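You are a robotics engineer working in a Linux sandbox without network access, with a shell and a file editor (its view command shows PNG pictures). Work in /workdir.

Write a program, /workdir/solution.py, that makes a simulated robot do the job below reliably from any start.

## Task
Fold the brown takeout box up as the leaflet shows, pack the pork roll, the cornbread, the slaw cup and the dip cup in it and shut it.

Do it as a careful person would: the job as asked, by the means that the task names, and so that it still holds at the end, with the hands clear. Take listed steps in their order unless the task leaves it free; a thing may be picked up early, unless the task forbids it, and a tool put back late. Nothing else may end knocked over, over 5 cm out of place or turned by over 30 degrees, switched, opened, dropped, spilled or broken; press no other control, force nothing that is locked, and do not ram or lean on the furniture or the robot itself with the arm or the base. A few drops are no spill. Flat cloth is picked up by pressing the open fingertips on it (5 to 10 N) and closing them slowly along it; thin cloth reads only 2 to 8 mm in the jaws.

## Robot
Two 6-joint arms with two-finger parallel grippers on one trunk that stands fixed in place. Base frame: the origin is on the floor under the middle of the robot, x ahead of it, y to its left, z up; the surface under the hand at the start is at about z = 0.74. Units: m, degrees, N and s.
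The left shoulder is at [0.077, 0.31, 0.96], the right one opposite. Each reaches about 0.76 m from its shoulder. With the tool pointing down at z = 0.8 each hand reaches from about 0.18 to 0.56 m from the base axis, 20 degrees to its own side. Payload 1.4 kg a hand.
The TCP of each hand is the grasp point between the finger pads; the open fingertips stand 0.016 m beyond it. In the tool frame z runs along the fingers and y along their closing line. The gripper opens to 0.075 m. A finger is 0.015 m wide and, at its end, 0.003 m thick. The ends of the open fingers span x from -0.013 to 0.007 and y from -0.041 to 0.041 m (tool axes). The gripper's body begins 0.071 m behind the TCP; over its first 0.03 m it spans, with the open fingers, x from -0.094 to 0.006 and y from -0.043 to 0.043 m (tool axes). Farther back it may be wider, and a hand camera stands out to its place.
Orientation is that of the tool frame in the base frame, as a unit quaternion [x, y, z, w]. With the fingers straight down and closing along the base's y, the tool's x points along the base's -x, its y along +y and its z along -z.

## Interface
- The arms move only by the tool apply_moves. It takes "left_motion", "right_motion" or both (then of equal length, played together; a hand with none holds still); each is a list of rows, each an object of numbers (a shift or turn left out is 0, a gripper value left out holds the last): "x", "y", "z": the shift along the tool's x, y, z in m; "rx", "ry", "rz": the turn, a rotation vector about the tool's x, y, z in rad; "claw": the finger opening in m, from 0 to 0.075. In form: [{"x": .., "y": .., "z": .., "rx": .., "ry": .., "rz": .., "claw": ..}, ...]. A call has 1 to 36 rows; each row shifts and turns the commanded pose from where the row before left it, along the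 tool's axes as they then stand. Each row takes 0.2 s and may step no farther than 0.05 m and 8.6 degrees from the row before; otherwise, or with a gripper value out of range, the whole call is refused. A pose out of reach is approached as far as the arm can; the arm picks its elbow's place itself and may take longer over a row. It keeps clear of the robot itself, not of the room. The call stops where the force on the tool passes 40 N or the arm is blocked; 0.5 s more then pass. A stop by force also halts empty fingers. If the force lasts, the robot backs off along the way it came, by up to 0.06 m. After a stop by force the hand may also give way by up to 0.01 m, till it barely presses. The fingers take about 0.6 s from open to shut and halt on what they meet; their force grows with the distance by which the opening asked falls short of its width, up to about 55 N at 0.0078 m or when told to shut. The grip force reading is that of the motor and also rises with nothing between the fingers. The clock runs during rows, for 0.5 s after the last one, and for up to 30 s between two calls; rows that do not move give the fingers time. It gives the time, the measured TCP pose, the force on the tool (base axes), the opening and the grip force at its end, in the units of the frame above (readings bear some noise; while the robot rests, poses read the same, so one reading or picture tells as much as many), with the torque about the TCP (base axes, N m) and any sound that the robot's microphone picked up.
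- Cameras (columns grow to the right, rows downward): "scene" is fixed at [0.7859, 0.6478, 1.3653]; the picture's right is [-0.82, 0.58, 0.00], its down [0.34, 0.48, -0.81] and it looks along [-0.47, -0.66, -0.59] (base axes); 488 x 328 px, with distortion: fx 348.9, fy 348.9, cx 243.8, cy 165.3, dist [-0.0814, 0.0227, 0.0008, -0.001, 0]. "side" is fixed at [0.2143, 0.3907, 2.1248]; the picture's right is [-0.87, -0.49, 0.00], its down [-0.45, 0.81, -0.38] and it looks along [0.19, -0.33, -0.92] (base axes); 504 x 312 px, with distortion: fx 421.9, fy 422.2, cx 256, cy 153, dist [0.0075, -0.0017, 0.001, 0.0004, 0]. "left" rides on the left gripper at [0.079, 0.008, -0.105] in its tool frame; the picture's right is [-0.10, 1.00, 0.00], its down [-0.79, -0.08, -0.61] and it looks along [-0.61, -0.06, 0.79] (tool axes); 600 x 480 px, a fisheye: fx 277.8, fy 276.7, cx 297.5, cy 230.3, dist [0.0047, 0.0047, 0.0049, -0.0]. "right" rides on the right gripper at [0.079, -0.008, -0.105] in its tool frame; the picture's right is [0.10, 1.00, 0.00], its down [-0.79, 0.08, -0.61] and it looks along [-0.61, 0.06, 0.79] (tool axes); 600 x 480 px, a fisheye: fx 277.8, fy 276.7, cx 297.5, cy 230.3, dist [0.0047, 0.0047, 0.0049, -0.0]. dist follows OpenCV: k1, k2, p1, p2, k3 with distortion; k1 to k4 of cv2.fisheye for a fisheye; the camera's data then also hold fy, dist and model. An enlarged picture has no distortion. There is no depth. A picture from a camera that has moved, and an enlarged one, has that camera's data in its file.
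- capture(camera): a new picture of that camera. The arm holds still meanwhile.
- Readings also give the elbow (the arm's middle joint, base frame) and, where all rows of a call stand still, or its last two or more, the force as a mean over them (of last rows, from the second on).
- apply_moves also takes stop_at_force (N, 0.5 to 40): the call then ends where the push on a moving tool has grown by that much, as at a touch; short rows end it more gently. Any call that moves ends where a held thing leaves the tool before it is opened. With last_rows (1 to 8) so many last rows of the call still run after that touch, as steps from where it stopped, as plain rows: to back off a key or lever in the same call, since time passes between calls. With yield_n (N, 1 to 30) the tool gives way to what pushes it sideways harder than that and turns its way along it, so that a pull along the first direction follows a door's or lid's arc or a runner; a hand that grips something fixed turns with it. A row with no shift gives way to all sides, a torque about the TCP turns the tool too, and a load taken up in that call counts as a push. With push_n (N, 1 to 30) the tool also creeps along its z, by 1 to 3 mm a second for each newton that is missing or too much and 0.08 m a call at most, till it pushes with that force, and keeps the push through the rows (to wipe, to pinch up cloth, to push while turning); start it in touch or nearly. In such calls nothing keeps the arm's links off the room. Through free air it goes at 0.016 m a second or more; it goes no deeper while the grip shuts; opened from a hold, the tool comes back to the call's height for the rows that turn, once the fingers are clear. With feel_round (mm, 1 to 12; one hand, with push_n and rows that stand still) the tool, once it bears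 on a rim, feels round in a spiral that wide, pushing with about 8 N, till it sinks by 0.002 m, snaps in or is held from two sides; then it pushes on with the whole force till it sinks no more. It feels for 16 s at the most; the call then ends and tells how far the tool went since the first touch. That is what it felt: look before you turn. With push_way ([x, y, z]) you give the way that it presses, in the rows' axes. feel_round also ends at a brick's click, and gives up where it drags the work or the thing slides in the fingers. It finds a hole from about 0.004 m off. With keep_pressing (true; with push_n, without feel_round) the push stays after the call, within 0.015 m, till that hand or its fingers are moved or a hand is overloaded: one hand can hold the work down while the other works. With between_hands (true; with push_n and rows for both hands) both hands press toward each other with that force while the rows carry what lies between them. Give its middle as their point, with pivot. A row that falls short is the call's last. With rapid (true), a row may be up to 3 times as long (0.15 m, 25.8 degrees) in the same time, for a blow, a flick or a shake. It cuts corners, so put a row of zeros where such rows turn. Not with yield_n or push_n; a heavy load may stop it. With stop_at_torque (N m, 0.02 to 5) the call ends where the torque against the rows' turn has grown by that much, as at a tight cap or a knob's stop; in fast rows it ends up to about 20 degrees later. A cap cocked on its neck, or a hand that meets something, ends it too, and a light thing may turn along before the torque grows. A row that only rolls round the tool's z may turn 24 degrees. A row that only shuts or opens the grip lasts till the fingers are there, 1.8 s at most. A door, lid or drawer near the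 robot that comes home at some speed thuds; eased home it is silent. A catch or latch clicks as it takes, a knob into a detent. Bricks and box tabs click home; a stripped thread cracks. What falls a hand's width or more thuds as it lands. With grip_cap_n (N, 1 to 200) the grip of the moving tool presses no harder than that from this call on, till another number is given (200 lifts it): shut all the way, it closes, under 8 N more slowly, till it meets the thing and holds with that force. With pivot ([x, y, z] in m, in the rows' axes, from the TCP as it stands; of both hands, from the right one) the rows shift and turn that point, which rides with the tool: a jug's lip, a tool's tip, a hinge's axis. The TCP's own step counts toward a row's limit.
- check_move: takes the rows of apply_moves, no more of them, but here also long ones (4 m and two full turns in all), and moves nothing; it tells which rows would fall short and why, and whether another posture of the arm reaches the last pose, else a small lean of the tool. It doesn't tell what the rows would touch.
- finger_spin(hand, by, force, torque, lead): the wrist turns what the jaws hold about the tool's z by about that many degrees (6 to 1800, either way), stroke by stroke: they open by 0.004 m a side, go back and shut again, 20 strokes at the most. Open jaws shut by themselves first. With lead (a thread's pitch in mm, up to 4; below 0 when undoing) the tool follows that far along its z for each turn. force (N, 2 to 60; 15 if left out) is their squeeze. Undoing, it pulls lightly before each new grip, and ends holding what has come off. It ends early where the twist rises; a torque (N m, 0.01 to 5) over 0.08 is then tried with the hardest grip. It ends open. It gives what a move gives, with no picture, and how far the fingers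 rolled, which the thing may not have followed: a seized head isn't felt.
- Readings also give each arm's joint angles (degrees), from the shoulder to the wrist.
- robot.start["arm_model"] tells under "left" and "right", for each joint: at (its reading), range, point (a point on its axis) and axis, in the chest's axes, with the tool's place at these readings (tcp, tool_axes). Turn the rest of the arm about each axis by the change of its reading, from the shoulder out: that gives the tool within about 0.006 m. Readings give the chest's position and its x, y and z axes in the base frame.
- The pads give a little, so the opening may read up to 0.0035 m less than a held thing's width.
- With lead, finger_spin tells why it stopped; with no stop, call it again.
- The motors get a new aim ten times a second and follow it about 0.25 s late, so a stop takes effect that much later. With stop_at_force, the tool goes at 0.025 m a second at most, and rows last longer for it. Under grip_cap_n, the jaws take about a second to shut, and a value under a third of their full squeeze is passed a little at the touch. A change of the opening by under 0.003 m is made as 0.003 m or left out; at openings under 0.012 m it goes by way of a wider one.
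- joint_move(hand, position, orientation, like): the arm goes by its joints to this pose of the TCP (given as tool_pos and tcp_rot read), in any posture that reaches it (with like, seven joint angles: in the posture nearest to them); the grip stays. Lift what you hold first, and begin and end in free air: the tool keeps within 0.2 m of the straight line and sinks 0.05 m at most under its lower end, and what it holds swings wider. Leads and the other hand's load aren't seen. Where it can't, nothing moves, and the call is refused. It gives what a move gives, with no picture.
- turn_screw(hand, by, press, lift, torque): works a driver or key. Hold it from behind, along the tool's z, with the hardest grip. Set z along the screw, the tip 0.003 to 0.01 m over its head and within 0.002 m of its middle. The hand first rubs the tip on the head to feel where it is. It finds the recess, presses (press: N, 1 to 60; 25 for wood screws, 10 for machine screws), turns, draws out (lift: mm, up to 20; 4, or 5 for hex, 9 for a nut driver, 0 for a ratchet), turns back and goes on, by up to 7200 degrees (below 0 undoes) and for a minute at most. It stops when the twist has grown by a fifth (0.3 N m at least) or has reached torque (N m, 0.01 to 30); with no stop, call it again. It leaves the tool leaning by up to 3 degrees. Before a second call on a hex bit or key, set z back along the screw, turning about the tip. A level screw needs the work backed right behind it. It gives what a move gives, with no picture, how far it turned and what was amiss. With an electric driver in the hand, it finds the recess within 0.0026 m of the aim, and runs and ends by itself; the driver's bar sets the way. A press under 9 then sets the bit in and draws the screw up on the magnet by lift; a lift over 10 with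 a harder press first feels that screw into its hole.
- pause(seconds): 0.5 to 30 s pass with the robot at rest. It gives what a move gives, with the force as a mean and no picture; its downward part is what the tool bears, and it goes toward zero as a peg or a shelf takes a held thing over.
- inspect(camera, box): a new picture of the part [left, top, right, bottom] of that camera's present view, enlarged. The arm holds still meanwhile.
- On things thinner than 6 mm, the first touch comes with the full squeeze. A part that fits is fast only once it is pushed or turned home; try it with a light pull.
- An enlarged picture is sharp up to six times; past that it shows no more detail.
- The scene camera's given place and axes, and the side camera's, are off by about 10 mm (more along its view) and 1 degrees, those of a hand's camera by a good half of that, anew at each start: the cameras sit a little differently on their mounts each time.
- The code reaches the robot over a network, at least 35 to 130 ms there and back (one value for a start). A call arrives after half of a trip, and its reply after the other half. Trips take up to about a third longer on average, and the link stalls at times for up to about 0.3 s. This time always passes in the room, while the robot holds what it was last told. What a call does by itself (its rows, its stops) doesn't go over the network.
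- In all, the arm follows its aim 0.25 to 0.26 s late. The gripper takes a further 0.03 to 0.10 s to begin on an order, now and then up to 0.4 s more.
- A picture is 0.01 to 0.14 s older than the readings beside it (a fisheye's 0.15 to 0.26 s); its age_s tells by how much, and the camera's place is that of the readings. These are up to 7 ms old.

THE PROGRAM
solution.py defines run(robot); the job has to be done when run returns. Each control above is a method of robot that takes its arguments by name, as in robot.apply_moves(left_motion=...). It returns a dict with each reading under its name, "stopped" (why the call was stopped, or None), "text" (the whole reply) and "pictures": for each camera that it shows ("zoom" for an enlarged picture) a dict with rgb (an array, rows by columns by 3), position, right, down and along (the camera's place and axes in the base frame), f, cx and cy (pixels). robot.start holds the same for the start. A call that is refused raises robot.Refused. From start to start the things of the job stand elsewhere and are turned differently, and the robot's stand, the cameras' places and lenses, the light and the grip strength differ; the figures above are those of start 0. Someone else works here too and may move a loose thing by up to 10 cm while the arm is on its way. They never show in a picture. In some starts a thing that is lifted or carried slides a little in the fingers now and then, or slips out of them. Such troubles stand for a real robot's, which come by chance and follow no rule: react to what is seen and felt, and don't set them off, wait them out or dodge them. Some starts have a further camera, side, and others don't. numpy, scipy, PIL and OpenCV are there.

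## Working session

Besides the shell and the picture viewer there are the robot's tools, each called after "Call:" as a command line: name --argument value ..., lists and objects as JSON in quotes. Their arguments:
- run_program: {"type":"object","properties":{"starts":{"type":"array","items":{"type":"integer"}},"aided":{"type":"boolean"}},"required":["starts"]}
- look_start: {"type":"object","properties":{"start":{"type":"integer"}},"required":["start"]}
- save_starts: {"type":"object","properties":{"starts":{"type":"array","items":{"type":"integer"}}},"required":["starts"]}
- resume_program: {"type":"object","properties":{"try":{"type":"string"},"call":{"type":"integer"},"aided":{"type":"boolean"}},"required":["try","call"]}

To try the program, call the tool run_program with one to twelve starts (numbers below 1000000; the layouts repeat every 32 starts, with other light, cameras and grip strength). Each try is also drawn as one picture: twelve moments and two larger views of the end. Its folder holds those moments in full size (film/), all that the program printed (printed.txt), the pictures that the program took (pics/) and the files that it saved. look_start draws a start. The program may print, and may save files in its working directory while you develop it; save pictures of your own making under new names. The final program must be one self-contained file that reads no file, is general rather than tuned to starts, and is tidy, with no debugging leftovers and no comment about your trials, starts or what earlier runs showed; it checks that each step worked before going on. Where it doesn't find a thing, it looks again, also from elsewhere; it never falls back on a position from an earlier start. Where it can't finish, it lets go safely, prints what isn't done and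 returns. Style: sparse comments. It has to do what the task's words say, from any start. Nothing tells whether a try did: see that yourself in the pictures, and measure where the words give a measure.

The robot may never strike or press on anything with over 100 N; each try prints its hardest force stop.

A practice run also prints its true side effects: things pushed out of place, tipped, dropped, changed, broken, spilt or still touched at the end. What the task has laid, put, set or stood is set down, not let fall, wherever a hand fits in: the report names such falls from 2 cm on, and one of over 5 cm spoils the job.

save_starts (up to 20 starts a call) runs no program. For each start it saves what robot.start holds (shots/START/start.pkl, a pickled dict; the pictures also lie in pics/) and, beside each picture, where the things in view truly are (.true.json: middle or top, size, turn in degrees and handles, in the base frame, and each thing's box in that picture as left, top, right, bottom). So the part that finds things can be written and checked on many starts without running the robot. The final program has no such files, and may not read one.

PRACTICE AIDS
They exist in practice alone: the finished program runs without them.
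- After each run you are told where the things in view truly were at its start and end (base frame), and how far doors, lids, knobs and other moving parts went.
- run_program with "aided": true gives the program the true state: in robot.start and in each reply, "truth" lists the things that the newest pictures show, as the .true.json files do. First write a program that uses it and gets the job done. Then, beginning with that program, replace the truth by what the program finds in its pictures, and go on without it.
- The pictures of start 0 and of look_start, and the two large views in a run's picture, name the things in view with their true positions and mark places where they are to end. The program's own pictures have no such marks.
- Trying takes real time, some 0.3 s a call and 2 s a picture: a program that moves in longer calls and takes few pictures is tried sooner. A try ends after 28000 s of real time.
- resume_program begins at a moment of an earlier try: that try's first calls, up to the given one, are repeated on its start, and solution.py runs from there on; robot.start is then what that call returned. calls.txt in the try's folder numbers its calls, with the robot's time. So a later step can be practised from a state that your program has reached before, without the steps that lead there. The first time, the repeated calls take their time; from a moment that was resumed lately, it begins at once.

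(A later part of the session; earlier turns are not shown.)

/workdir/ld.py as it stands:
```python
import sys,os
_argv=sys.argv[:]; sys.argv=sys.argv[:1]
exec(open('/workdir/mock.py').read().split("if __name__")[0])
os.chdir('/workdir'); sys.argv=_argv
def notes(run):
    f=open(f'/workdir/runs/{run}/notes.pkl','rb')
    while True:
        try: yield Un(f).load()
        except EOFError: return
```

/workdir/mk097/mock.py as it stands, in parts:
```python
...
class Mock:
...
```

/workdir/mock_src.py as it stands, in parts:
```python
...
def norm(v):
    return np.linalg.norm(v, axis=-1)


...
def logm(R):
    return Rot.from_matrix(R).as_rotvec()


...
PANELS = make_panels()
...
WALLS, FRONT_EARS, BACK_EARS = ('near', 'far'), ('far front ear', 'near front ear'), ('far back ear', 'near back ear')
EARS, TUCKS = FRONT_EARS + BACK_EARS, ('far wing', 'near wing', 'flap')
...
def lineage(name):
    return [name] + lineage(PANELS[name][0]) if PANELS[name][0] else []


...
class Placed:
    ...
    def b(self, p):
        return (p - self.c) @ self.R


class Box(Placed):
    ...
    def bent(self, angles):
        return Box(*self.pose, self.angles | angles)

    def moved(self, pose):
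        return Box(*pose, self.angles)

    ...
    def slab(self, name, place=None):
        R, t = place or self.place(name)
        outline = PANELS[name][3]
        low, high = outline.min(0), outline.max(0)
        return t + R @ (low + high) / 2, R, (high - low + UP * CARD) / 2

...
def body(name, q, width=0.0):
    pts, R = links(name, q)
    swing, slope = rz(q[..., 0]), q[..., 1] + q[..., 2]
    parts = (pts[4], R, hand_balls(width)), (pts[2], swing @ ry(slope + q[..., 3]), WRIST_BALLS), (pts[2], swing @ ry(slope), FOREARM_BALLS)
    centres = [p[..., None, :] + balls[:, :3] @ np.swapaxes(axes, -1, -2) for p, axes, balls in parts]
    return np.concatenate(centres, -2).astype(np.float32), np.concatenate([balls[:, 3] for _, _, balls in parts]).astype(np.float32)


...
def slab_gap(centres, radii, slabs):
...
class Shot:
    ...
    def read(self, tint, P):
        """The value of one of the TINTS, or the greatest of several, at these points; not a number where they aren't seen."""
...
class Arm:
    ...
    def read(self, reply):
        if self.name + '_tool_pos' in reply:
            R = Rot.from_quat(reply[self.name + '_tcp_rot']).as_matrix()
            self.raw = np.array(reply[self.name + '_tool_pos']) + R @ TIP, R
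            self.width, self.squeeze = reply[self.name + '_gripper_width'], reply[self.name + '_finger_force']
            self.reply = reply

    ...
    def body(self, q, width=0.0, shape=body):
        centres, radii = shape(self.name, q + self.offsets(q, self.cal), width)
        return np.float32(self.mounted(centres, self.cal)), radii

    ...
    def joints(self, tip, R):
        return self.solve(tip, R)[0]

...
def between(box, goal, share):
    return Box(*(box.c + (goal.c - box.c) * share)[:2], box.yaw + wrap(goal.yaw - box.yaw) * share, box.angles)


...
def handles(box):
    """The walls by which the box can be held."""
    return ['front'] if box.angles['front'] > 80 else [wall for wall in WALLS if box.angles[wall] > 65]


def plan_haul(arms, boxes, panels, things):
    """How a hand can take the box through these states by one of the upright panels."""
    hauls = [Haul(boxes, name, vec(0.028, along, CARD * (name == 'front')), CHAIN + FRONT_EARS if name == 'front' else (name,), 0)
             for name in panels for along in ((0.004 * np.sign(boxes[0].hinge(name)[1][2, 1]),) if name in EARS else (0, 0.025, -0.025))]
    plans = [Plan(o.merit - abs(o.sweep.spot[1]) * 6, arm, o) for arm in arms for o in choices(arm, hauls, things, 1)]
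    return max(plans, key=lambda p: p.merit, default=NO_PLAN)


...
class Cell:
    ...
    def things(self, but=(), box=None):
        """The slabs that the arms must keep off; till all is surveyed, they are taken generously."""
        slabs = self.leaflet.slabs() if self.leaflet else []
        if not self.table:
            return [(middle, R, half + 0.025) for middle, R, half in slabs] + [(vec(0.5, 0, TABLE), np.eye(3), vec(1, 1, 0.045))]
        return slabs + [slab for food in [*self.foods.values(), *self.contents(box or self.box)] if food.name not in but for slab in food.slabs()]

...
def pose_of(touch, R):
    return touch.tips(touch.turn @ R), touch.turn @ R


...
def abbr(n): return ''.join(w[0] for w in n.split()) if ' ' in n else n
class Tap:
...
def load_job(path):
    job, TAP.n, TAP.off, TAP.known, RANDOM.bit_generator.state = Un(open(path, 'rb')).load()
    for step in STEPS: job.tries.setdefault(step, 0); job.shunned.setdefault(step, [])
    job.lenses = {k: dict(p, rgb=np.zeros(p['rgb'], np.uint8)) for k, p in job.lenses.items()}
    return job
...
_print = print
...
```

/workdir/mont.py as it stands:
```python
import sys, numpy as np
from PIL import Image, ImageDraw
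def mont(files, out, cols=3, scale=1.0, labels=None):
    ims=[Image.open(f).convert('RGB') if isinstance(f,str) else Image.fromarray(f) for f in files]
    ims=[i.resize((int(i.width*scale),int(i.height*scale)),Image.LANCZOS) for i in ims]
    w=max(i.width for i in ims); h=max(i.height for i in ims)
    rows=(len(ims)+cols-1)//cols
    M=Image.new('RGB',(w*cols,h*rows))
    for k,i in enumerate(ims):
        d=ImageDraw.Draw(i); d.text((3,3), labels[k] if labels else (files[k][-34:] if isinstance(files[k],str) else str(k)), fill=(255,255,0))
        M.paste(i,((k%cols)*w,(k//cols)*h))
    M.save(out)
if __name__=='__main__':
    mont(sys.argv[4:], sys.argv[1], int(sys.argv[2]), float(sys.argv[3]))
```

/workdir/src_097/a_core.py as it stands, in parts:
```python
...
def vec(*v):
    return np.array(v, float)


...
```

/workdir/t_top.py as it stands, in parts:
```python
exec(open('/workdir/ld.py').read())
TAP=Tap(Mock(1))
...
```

```bash
cd /workdir && cat > t_way.py <<'EOF'
exec(open('/workdir/ld.py').read())
TAP=Tap(Mock(1))
def report(job,o,off):
    arm=o.arm; t=o.sweep.touches[0]; box=job.box
    tip,R=pose_of(t,o.R); goal=tip+t.away*0.012
    _print(arm.name,t.name,o.sweep.spot*1000,'z',(R[:,2]@box.R).round(2),'x',(R[:,0]@box.R).round(2),'away',(t.away@box.R).round(2),'goal',box.b(goal)*1000,'entry',box.b(o.entry)*1000,'actual',box.b(goal+off)*1000)
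    for p in (goal+off,goal):
        C,r=arm.body(arm.joints(p,R),0.03)
        for n in PANELS:
            g=[slab_gap(C[i:i+1],r[i:i+1],[box.slab(n)]) for i in range(len(r))]
            if min(g)<0.015: _print('   ',n,int(np.argmin(g)),round(float(min(g))*1000,1))
        _print('   --')
job=load_job('/workdir/runs/097_start14/ck_750.pkl'); _print({abbr(k):round(v) for k,v in job.box.angles.items() if v})
goal=job.box.moved((0.43,0.05,143.3))
m,arm,o=plan_haul(job.arms,[between(job.box,goal,k/4) for k in range(5)],handles(job.box),job.things())
report(job,o,vec(14.4,8.2,45.6)/1000)
job=load_job('/workdir/runs/097_start11/ck_848.pkl'); box=job.box; _print({abbr(k):round(v) for k,v in job.box.angles.items() if v})
wall='near'
m,arm,o=plan_haul(job.arms,[box.bent({wall:a}) for a in (box.angles[wall],90,95)],[n for n in WALLS+EARS if wall in lineage(n)],job.things())
report(job,o,vec(4.8,11.2,26)/1000)
EOF
python3 t_way.py; ls runs/097_start14/pics | grep -E "^0?75[0-9]"; ls runs/097_start11/pics | grep -E "^0?85[0-9]"; sed -n 1,163p src/a_core.py | grep -n -A32 "^def body" 
```

```text
{'front': 53, 'top': 12, 'inner': 12, 'near': 89, 'nbe': 84, 'nfe': 91, 'far': 89, 'fbe': 90, 'ffe': 80}
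left near [28.  0.  0.] z [-0.  0. -1.] x [-0.  1. -0.] away [ 0. -0.  1.] goal [102.2  -0.   41.5] entry [103.   -0.   86.5] actual [ 95.3 -15.1  87.1]
   --
    near 4 13.0
   --
{'front': 45, 'top': 8, 'inner': 8, 'near': 82, 'nbe': 88, 'nfe': 92, 'far': 87, 'fbe': 88, 'ffe': 91}
right near [28.  0.  0.] z [-0.1 -0.  -1. ] x [-0.  1.  0.] away [0.1 0.  1. ] goal [107.   -0.   41.1] entry [113.1  -0.   85.7] actual [111.5 -11.3  67.1]
   --
    near 9 13.3
   --
756_zoom.json
756_zoom.png
757_zoom.json
757_zoom.png
758_right.json
758_right.png
759_left.json
759_left.png
```

```bash
cd /workdir && grep -E "^(74[5-9]|75[0-9]|76[0-2]) " runs/097_start14/settle.txt | cut -c1-170; sed -n '750,760p' runs/097_start14/calls.txt | cut -c1-220; grep -E "^(85[0-9]) " runs/097_start11/settle.txt | cut -c1-170; ls runs/097_start14/pics | grep png | awk -F_ '$1>745 && $1<775' | tr '\n' ' '; ls runs/097_start14/film | head -30
```

```text
754 left 0 [32.7 12.2 66.7] [-1.46, 8.88, 5.47, -8.78, -6.31, -0.45] [-1.  1.  1. -1.  1. -1.] [0.0, 0.0, 0.0, 0.0, 0.0, 0.0]
755 left 1 [21.2 15.8 47.2] [-0.92, 7.4, 2.75, -6.75, -6.2, -0.4] [-1.  1.  1. -1. -1. -1.] [-1.31, 2.0, 2.0, -2.0, 0.0, -0.41]
756 left 2 [14.7  8.  47. ] [-0.13, 7.2, 2.81, -6.9, -4.55, -0.21] [-1.  1.  1. -1. -1. -1.] [-2.0, 2.0, 2.0, -2.0, -2.0, -0.77]
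750 1113.1 s capture
751 1124.1 s apply_moves
752 1125.3 s pause
753 1125.4 s capture
754 1126.5 s apply_moves
755 1127.4 s apply_moves
756 1128.2 s apply_moves
757 1129.1 s apply_moves
758 1131.6 s apply_moves
759 1132.8 s pause
760 1132.9 s inspect
852 right 0 [ 6.5  6.  33.5] [1.26, 5.81, -1.83, 0.76, -2.35, 1.47] [-1.  1.  1. -1. -1. -1.] [0.0, 0.0, 0.0, 0.0, 0.0, 0.0]
853 right 1 [ 7.  -1.5 19.9] [1.06, 3.62, -1.53, 0.26, -0.44, 0.94] [ 1.  1. -1.  1. -1.  1.] [0.0, 2.0, 0.0, 0.0, -2.0, 0.0]
854 right 2 [ 2.3  6.5 22.4] [0.03, 3.63, -0.79, 0.21, -0.42, 0.06] [ 1.  1. -1.  1. -1.  1.] [0.95, 2.0, -1.37, 0.24, -2.0, 0.85]
756_zoom.png 757_zoom.png 758_right.png 759_left.png 762_right.png 769_left.png 00_0s.png
01_41s.png
02_89s.png
03_135s.png
04_190s.png
05_299s.png
06_414s.png
07_667s.png
08_779s.png
09_913s.png
10_1124s.png
11_1260s.png
```

```bash
cd /workdir && ls runs/097_start14/pics | grep png | tail -32 | tr '\n' ' '; python3 mont.py m.png 2 1.0 runs/097_start14/film/10_1124s.png runs/097_start14/film/11_1260s.png; grep -n -E "!!|PRINT|^== " runs/097_start14/log.txt | tail -32 | cut -c1-260
```

```text
872_left.png 873_zoom.png 874_zoom.png 875_right.png 876_left.png 879_left.png 886_zoom.png 887_zoom.png 888_right.png 889_left.png 890_zoom.png 891_zoom.png 892_right.png 893_left.png 896_left.png 903_zoom.png 904_zoom.png 905_right.png 906_left.png 907_zoom.png 908_zoom.png 909_right.png 910_left.png 913_left.png 921_zoom.png 922_zoom.png 923_right.png 924_left.png 925_zoom.png 926_zoom.png 927_right.png 928_left.png 226:== near back ear (try 1) call 434 t 667 cpu 123 [449.3 -30.5 110.9]
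243:== inner (try 1) call 467 t 716 cpu 134 [449.4 -30.3 110.9]
270: !! 506 apply_moves stopped in row 2 (left hand): the held thing left the tool; the commanded pose is now the measured one
276: !! 519 joint_move 
289:== top (try 1) call 542 t 835 cpu 162 [327.4 -50.4 143. ]
302:== top (try 2) call 582 t 891 cpu 168 [326.2 -50.1 143.7]
325:PRINT Trouble at the step "top": the inner panel is stuck
332:== top (try 2) call 627 t 946 cpu 178 [297.4 -86. 144.7]
340:== top (try 3) call 646 t 980 cpu 185 [430. 48.8 143.5]
358: !! 671 apply_moves stopped in row 2 (left hand): the force on the tool passed its limit at 41 N (the readings are from after the stop); the commanded pose is now the measured one
359:PRINT Trouble at the step "top": the left arm was held up (stopped in row 2 (left hand): the force on the tool passed its limit at 41 N (the readings are from after the stop); the commanded pose is now the measured one)
360: !! 674 joint_move 
361: !! 676 joint_move 
368:== top (try 3) call 686 t 1023 cpu 196 [393.5 7.1 147.8]
376:== top (try 4) call 704 t 1058 cpu 201 [430.2 49.9 143. ]
403:PRINT Trouble at the step "top": the inner panel is stuck
410:== top (try 4) call 750 t 1107 cpu 210 [404.1 10. 144.3]
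415:PRINT Trouble at the step "top": something is in the way of the left hand
422:== top (try 4) call 767 t 1133 cpu 220 [404.4 10.7 144.3]
427:PRINT Trouble at the step "top": something is in the way of the left hand
434:== top (try 4) call 784 t 1153 cpu 229 [404.4 10.9 144.3]
439:PRINT Trouble at the step "top": something is in the way of the left hand
446:== top (try 4) call 801 t 1173 cpu 238 [404.2 10.7 144.3]
451:PRINT Trouble at the step "top": something is in the way of the left hand
458:== top (try 4) call 818 t 1195 cpu 247 [404.3 10.8 144.3]
463:PRINT Trouble at the step "top": something is in the way of the left hand
470:== top (try 4) call 835 t 1215 cpu 256 [404.4 10.9 144.3]
475:PRINT Trouble at the step "top": something is in the way of the left hand
482:== top (try 4) call 852 t 1235 cpu 264 [404.2 10.9 144.3]
487:PRINT Trouble at the step "top": something is in the way of the left hand
494:== top (try 4) call 869 t 1255 cpu 272 [404.2 10.8 144.3]
495:PRINT Stopped: the step "top" does not succeed. Not done: top, pack, far wing, near wing, flap, back, shut.
```

View /workdir/m.png

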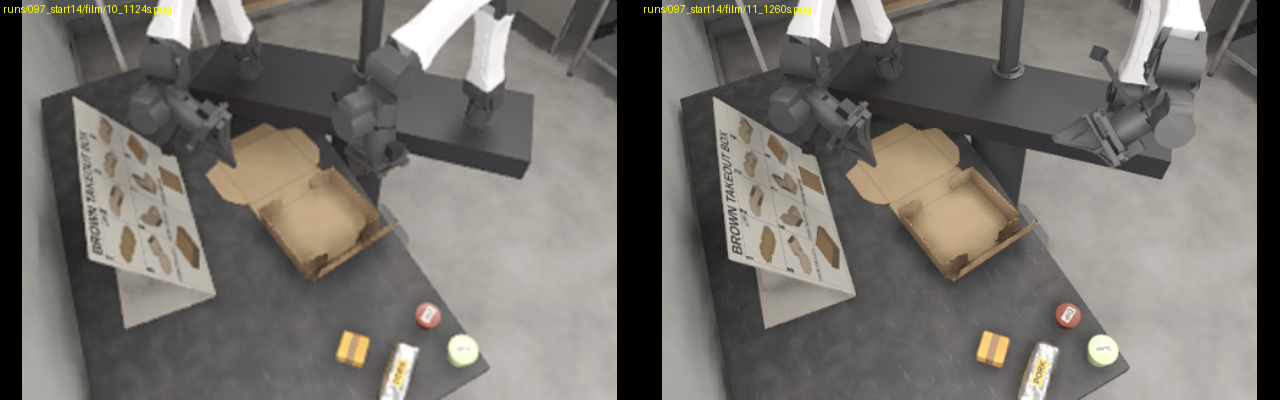

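```bash
cd /workdir && cat > t_cmd.py <<'EOF'
exec(open('/workdir/ld.py').read())
import glob
TAP=Tap(Mock(1))
for run in sys.argv[1:]:
    _print(run)
    for f in sorted(glob.glob(f'/workdir/runs/{run}/ck_*.pkl'),key=lambda f:int(f.split('_')[-1][:-4])):
        job=load_job(f); o=[f.split('_')[-1][:-4]]
        for a in job.arms:
            o.append('%s %s %.1f%s'%(a.name[0],np.round((a.raw[0]-a.cmd[0])*1000).astype(int),np.degrees(norm(logm(a.raw[1]@a.cmd[1].T))),'*'*a.adrift))
        _print('  ',*o)
EOF
python3 t_cmd.py 097_start14 097_start11 097_start2 | cut -c1-80 | pr -2 -t -w 150; grep -n -E "!!|PRINT|^== " runs/097_start11/log.txt | cut -c1-200 | head -40
```

```text
097_start14								      513 r [ 4 -1 -1] 0.7 l [ 7 -2 -8] 2.0
   65 r [-3 -2	2] 0.6 l [-1  2 -1] 0.8					      551 r [ 1 -2 -3] 1.2 l [11 -5 -7] 2.1
   183 r [ 0 -2 -3] 0.9 l [ 3  0 -8] 1.9				      586 r [-1	 0 -3] 0.8 l [	4  -1 -10] 2.3
   282 r [ 3  0 -1] 0.6 l [ 0 -1 -4] 1.8				      627 r [ 6 -7  3] 4.6 l [-1  0 -6] 0.6
   331 r [2 1 0] 0.6 l [ 1 -1 -1] 0.1					      659 r [ 6 -6  3] 4.7 l [ 1  0 -6] 0.8
   383 r [ 1 -1 -6] 1.3 l [ -2	-2 -12] 2.1				      708 r [ 3 -1  2] 4.9 l [-1  0 -4] 1.2
   434 r [ 0  0 -2] 0.6 l [ 1  0 -5] 1.8				      740 r [ 4 -8  5] 4.6 l [ 0 -1 -2] 0.6
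   467 r [-3  2 -6] 1.2 l [ 3  1 -3] 1.1				      808 r [ 3 -7  1] 4.6 l [-1  0 -7] 0.8
   542 r [ 0  1 -7] 1.0 l [-2  0 -5] 1.2				      848 r [ 7 -2  2] 4.5 l [ 0  0 -1] 1.3
   582 r [ 3 -2 -5] 1.6 l [ 1 -1 -1] 0.4				      866 r [ 8 -3  3] 4.5 l [-1  0 -1] 1.2
   627 r [ 2  1 -2] 1.1 l [ 1 -1  0] 1.0				      905 r [ 8 -9 11] 4.8 l [-1  0 -1] 0.9
   646 r [ 2 -1 -8] 1.3 l [2 2 2] 0.7					      923 r [ 7 -3  4] 4.7 l [-1  0 -1] 0.7
   686 r [ 3 -1 -4] 0.8 l [ 0  0 -1] 1.0				   097_start2
   704 r [ 2 -1 -4] 0.5 l [1 1 0] 0.8					      65 r [ 0 -4 -1] 0.8 l [-1	 0  2] 2.1
   750 r [17  7 14] 7.3 l [15  9 73] 7.8				      164 r [ 1	 0 -1] 1.0 l [ 1  2 -5] 1.2
   767 r [17  7 14] 7.3 l [10  8 71] 8.5				      241 r [ 6 -1  5] 0.4 l [-2 -2 -2] 0.4
   784 r [16  7 14] 7.3 l [11  7 69] 8.4				      278 r [ 3 -1  0] 1.1 l [-1 -2 -4] 0.9
   801 r [16  7 15] 7.3 l [10  8 71] 8.5				      308 r [ 0	 2 -1] 0.9 l [ 3 -2 -1] 0.8
   818 r [15  7 15] 7.3 l [11  8 71] 8.7				      377 r [ 1	 1 -2] 1.2 l [-1  0 -2] 0.9
   835 r [15  7 15] 7.4 l [ 9  6 71] 8.3				      409 r [ 6 -1  3] 1.0 l [ 3 -3 -4] 0.9
   852 r [15  7 15] 7.4 l [ 9  7 69] 8.3				      458 r [ 2 -1 -4] 0.8 l [ 1  0 -6] 1.2
   869 r [15  7 16] 7.4 l [10  7 70] 8.4				      558 r [-4	 1 -5] 1.8 l [ 0 -3 -5] 0.9
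097_start11								      600 r [ 0 -1  0] 1.4 l [-2  0  1] 0.7
   65 r [-4 -3	1] 0.4 l [-2 -2	 0] 0.6					      648 r [-3 -1 -7] 1.6 l [-2  0 -5] 1.1
   132 r [-2 -4	 2] 0.9 l [4 0 6] 1.0					      728 r [-1 -2  0] 1.3 l [1 0 2] 1.4
   156 r [ 2  0 -2] 0.8 l [7 2 0] 1.4					      797 r [ 0	 1 -4] 0.7 l [-2  3 -9] 1.1
   221 r [ 2 -1 -1] 0.5 l [ 3 -4 -5] 1.3				      876 r [ 5 -2 -1] 1.1 l [ 3 -3 -3] 0.8
   276 r [-1 -1 -4] 1.2 l [ 3 -2 -5] 1.3				      954 r [6 2 5] 1.3 l [ 0  2 -1] 1.3
   306 r [-2 -1 -4] 0.9 l [10 -3  0] 0.8				      1011 r [ 1  0 -3] 1.3 l [-7  9 -5] 2.5
   420 r [ 1  1 -3] 0.8 l [ 6 -1 -4] 2.1				      1043 r [ 4 -2  0] 0.8 l [-1  2 -4] 2.6
19:== near (try 1) call 65 t 92 cpu 11 [363. -69.6 149.4]
39: !! 113 apply_moves stopped in row 2 (right hand): the held thing left the tool; the commanded pose is now the measured one
40:PRINT Trouble at the step "near": the right arm was held up (stopped in row 2 (right hand): the held thing left the tool; the commanded pose is now the measured one)
41: !! 115 joint_move 
49:== near (try 1) call 132 t 178 cpu 21 [363.1 -69.2 149.4]
55: !! 143 apply_moves stopped in row 2 (right hand): the held thing left the tool; the commanded pose is now the measured one
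56:PRINT Trouble at the step "near": the right arm was held up (stopped in row 2 (right hand): the held thing left the tool; the commanded pose is now the measured one)
57: !! 146 joint_move 
64:== near (try 1) call 156 t 207 cpu 28 [363.1 -69.4 149.4]
90:PRINT Trouble at the step "near": the fingers have slipped over the edge of the near panel
97:== near (try 2) call 221 t 290 cpu 38 [362.6 -69.1 149.4]
129:== near (try 3) call 276 t 368 cpu 53 [362.4 -69.6 149.4]
138:PRINT Trouble at the step "near": there is no room for the pork roll
145:== near (try 3) call 306 t 413 cpu 68 [362.4 -69.5 149.4]
180: !! 376 apply_moves stopped in row 3 (right hand): the held thing left the tool; the commanded pose is now the measured one
184: !! 382 joint_move 
206:== far (try 1) call 420 t 577 cpu 101 [470.6 5.9 148. ]
254: !! 501 apply_moves stopped in row 2 (right hand): the force on the tool passed its limit at 40 N (the readings are from after the stop); the commanded pose is now the measured one
255:PRINT Trouble at the step "far": the right arm was held up (stopped in row 2 (right hand): the force on the tool passed its limit at 40 N (the readings are from after the stop); the commanded pose
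256: !! 503 joint_move 
263:== far (try 2) call 513 t 712 cpu 123 [359.8 -66.2 119.9]
286:== far front ear (try 1) call 551 t 765 cpu 137 [361. -67.4 119.8]
305:== near front ear (try 1) call 586 t 817 cpu 142 [354.6 -67. 118. ]
317: !! 613 apply_moves stopped in row 2 (left hand): the force on the tool passed its limit at 40 N (the readings are from after the stop); the commanded pose is now the measured one
318:PRINT Trouble at the step "near front ear": the left arm was held up (stopped in row 2 (left hand): the force on the tool passed its limit at 40 N (the readings are from after the stop); the comma
319: !! 617 joint_move 
326:== near front ear (try 2) call 627 t 873 cpu 159 [450.5 -48.4 135. ]
343:== far back ear (try 1) call 659 t 921 cpu 168 [450.1 -48. 135. ]
367:== near back ear (try 1) call 708 t 991 cpu 184 [467.2 -30.7 126.9]
384:== inner (try 1) call 740 t 1039 cpu 196 [467.2 -30.5 126.9]
422:== top (try 1) call 808 t 1140 cpu 215 [326. -92.5 145.2]
433:PRINT Trouble at the step "top": something is in the way of the right hand
440:== top (try 2) call 848 t 1189 cpu 227 [362.5 -26.2 135.4]
444:PRINT Trouble at the step "top": something is in the way of the right hand
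451:== top (try 3) call 866 t 1210 cpu 235 [362.4 -25.9 135.4]
462:PRINT Trouble at the step "top": something is in the way of the right hand
469:== top (try 4) call 905 t 1255 cpu 246 [385.9 -26.7 151.6]
474:PRINT Trouble at the step "top": something is in the way of the right hand
481:== top (try 4) call 923 t 1275 cpu 254 [385.8 -26.9 151.6]
482:PRINT Stopped: the step "top" does not succeed. Not done: top, pack, far wing, near wing, flap, back, shut.
```

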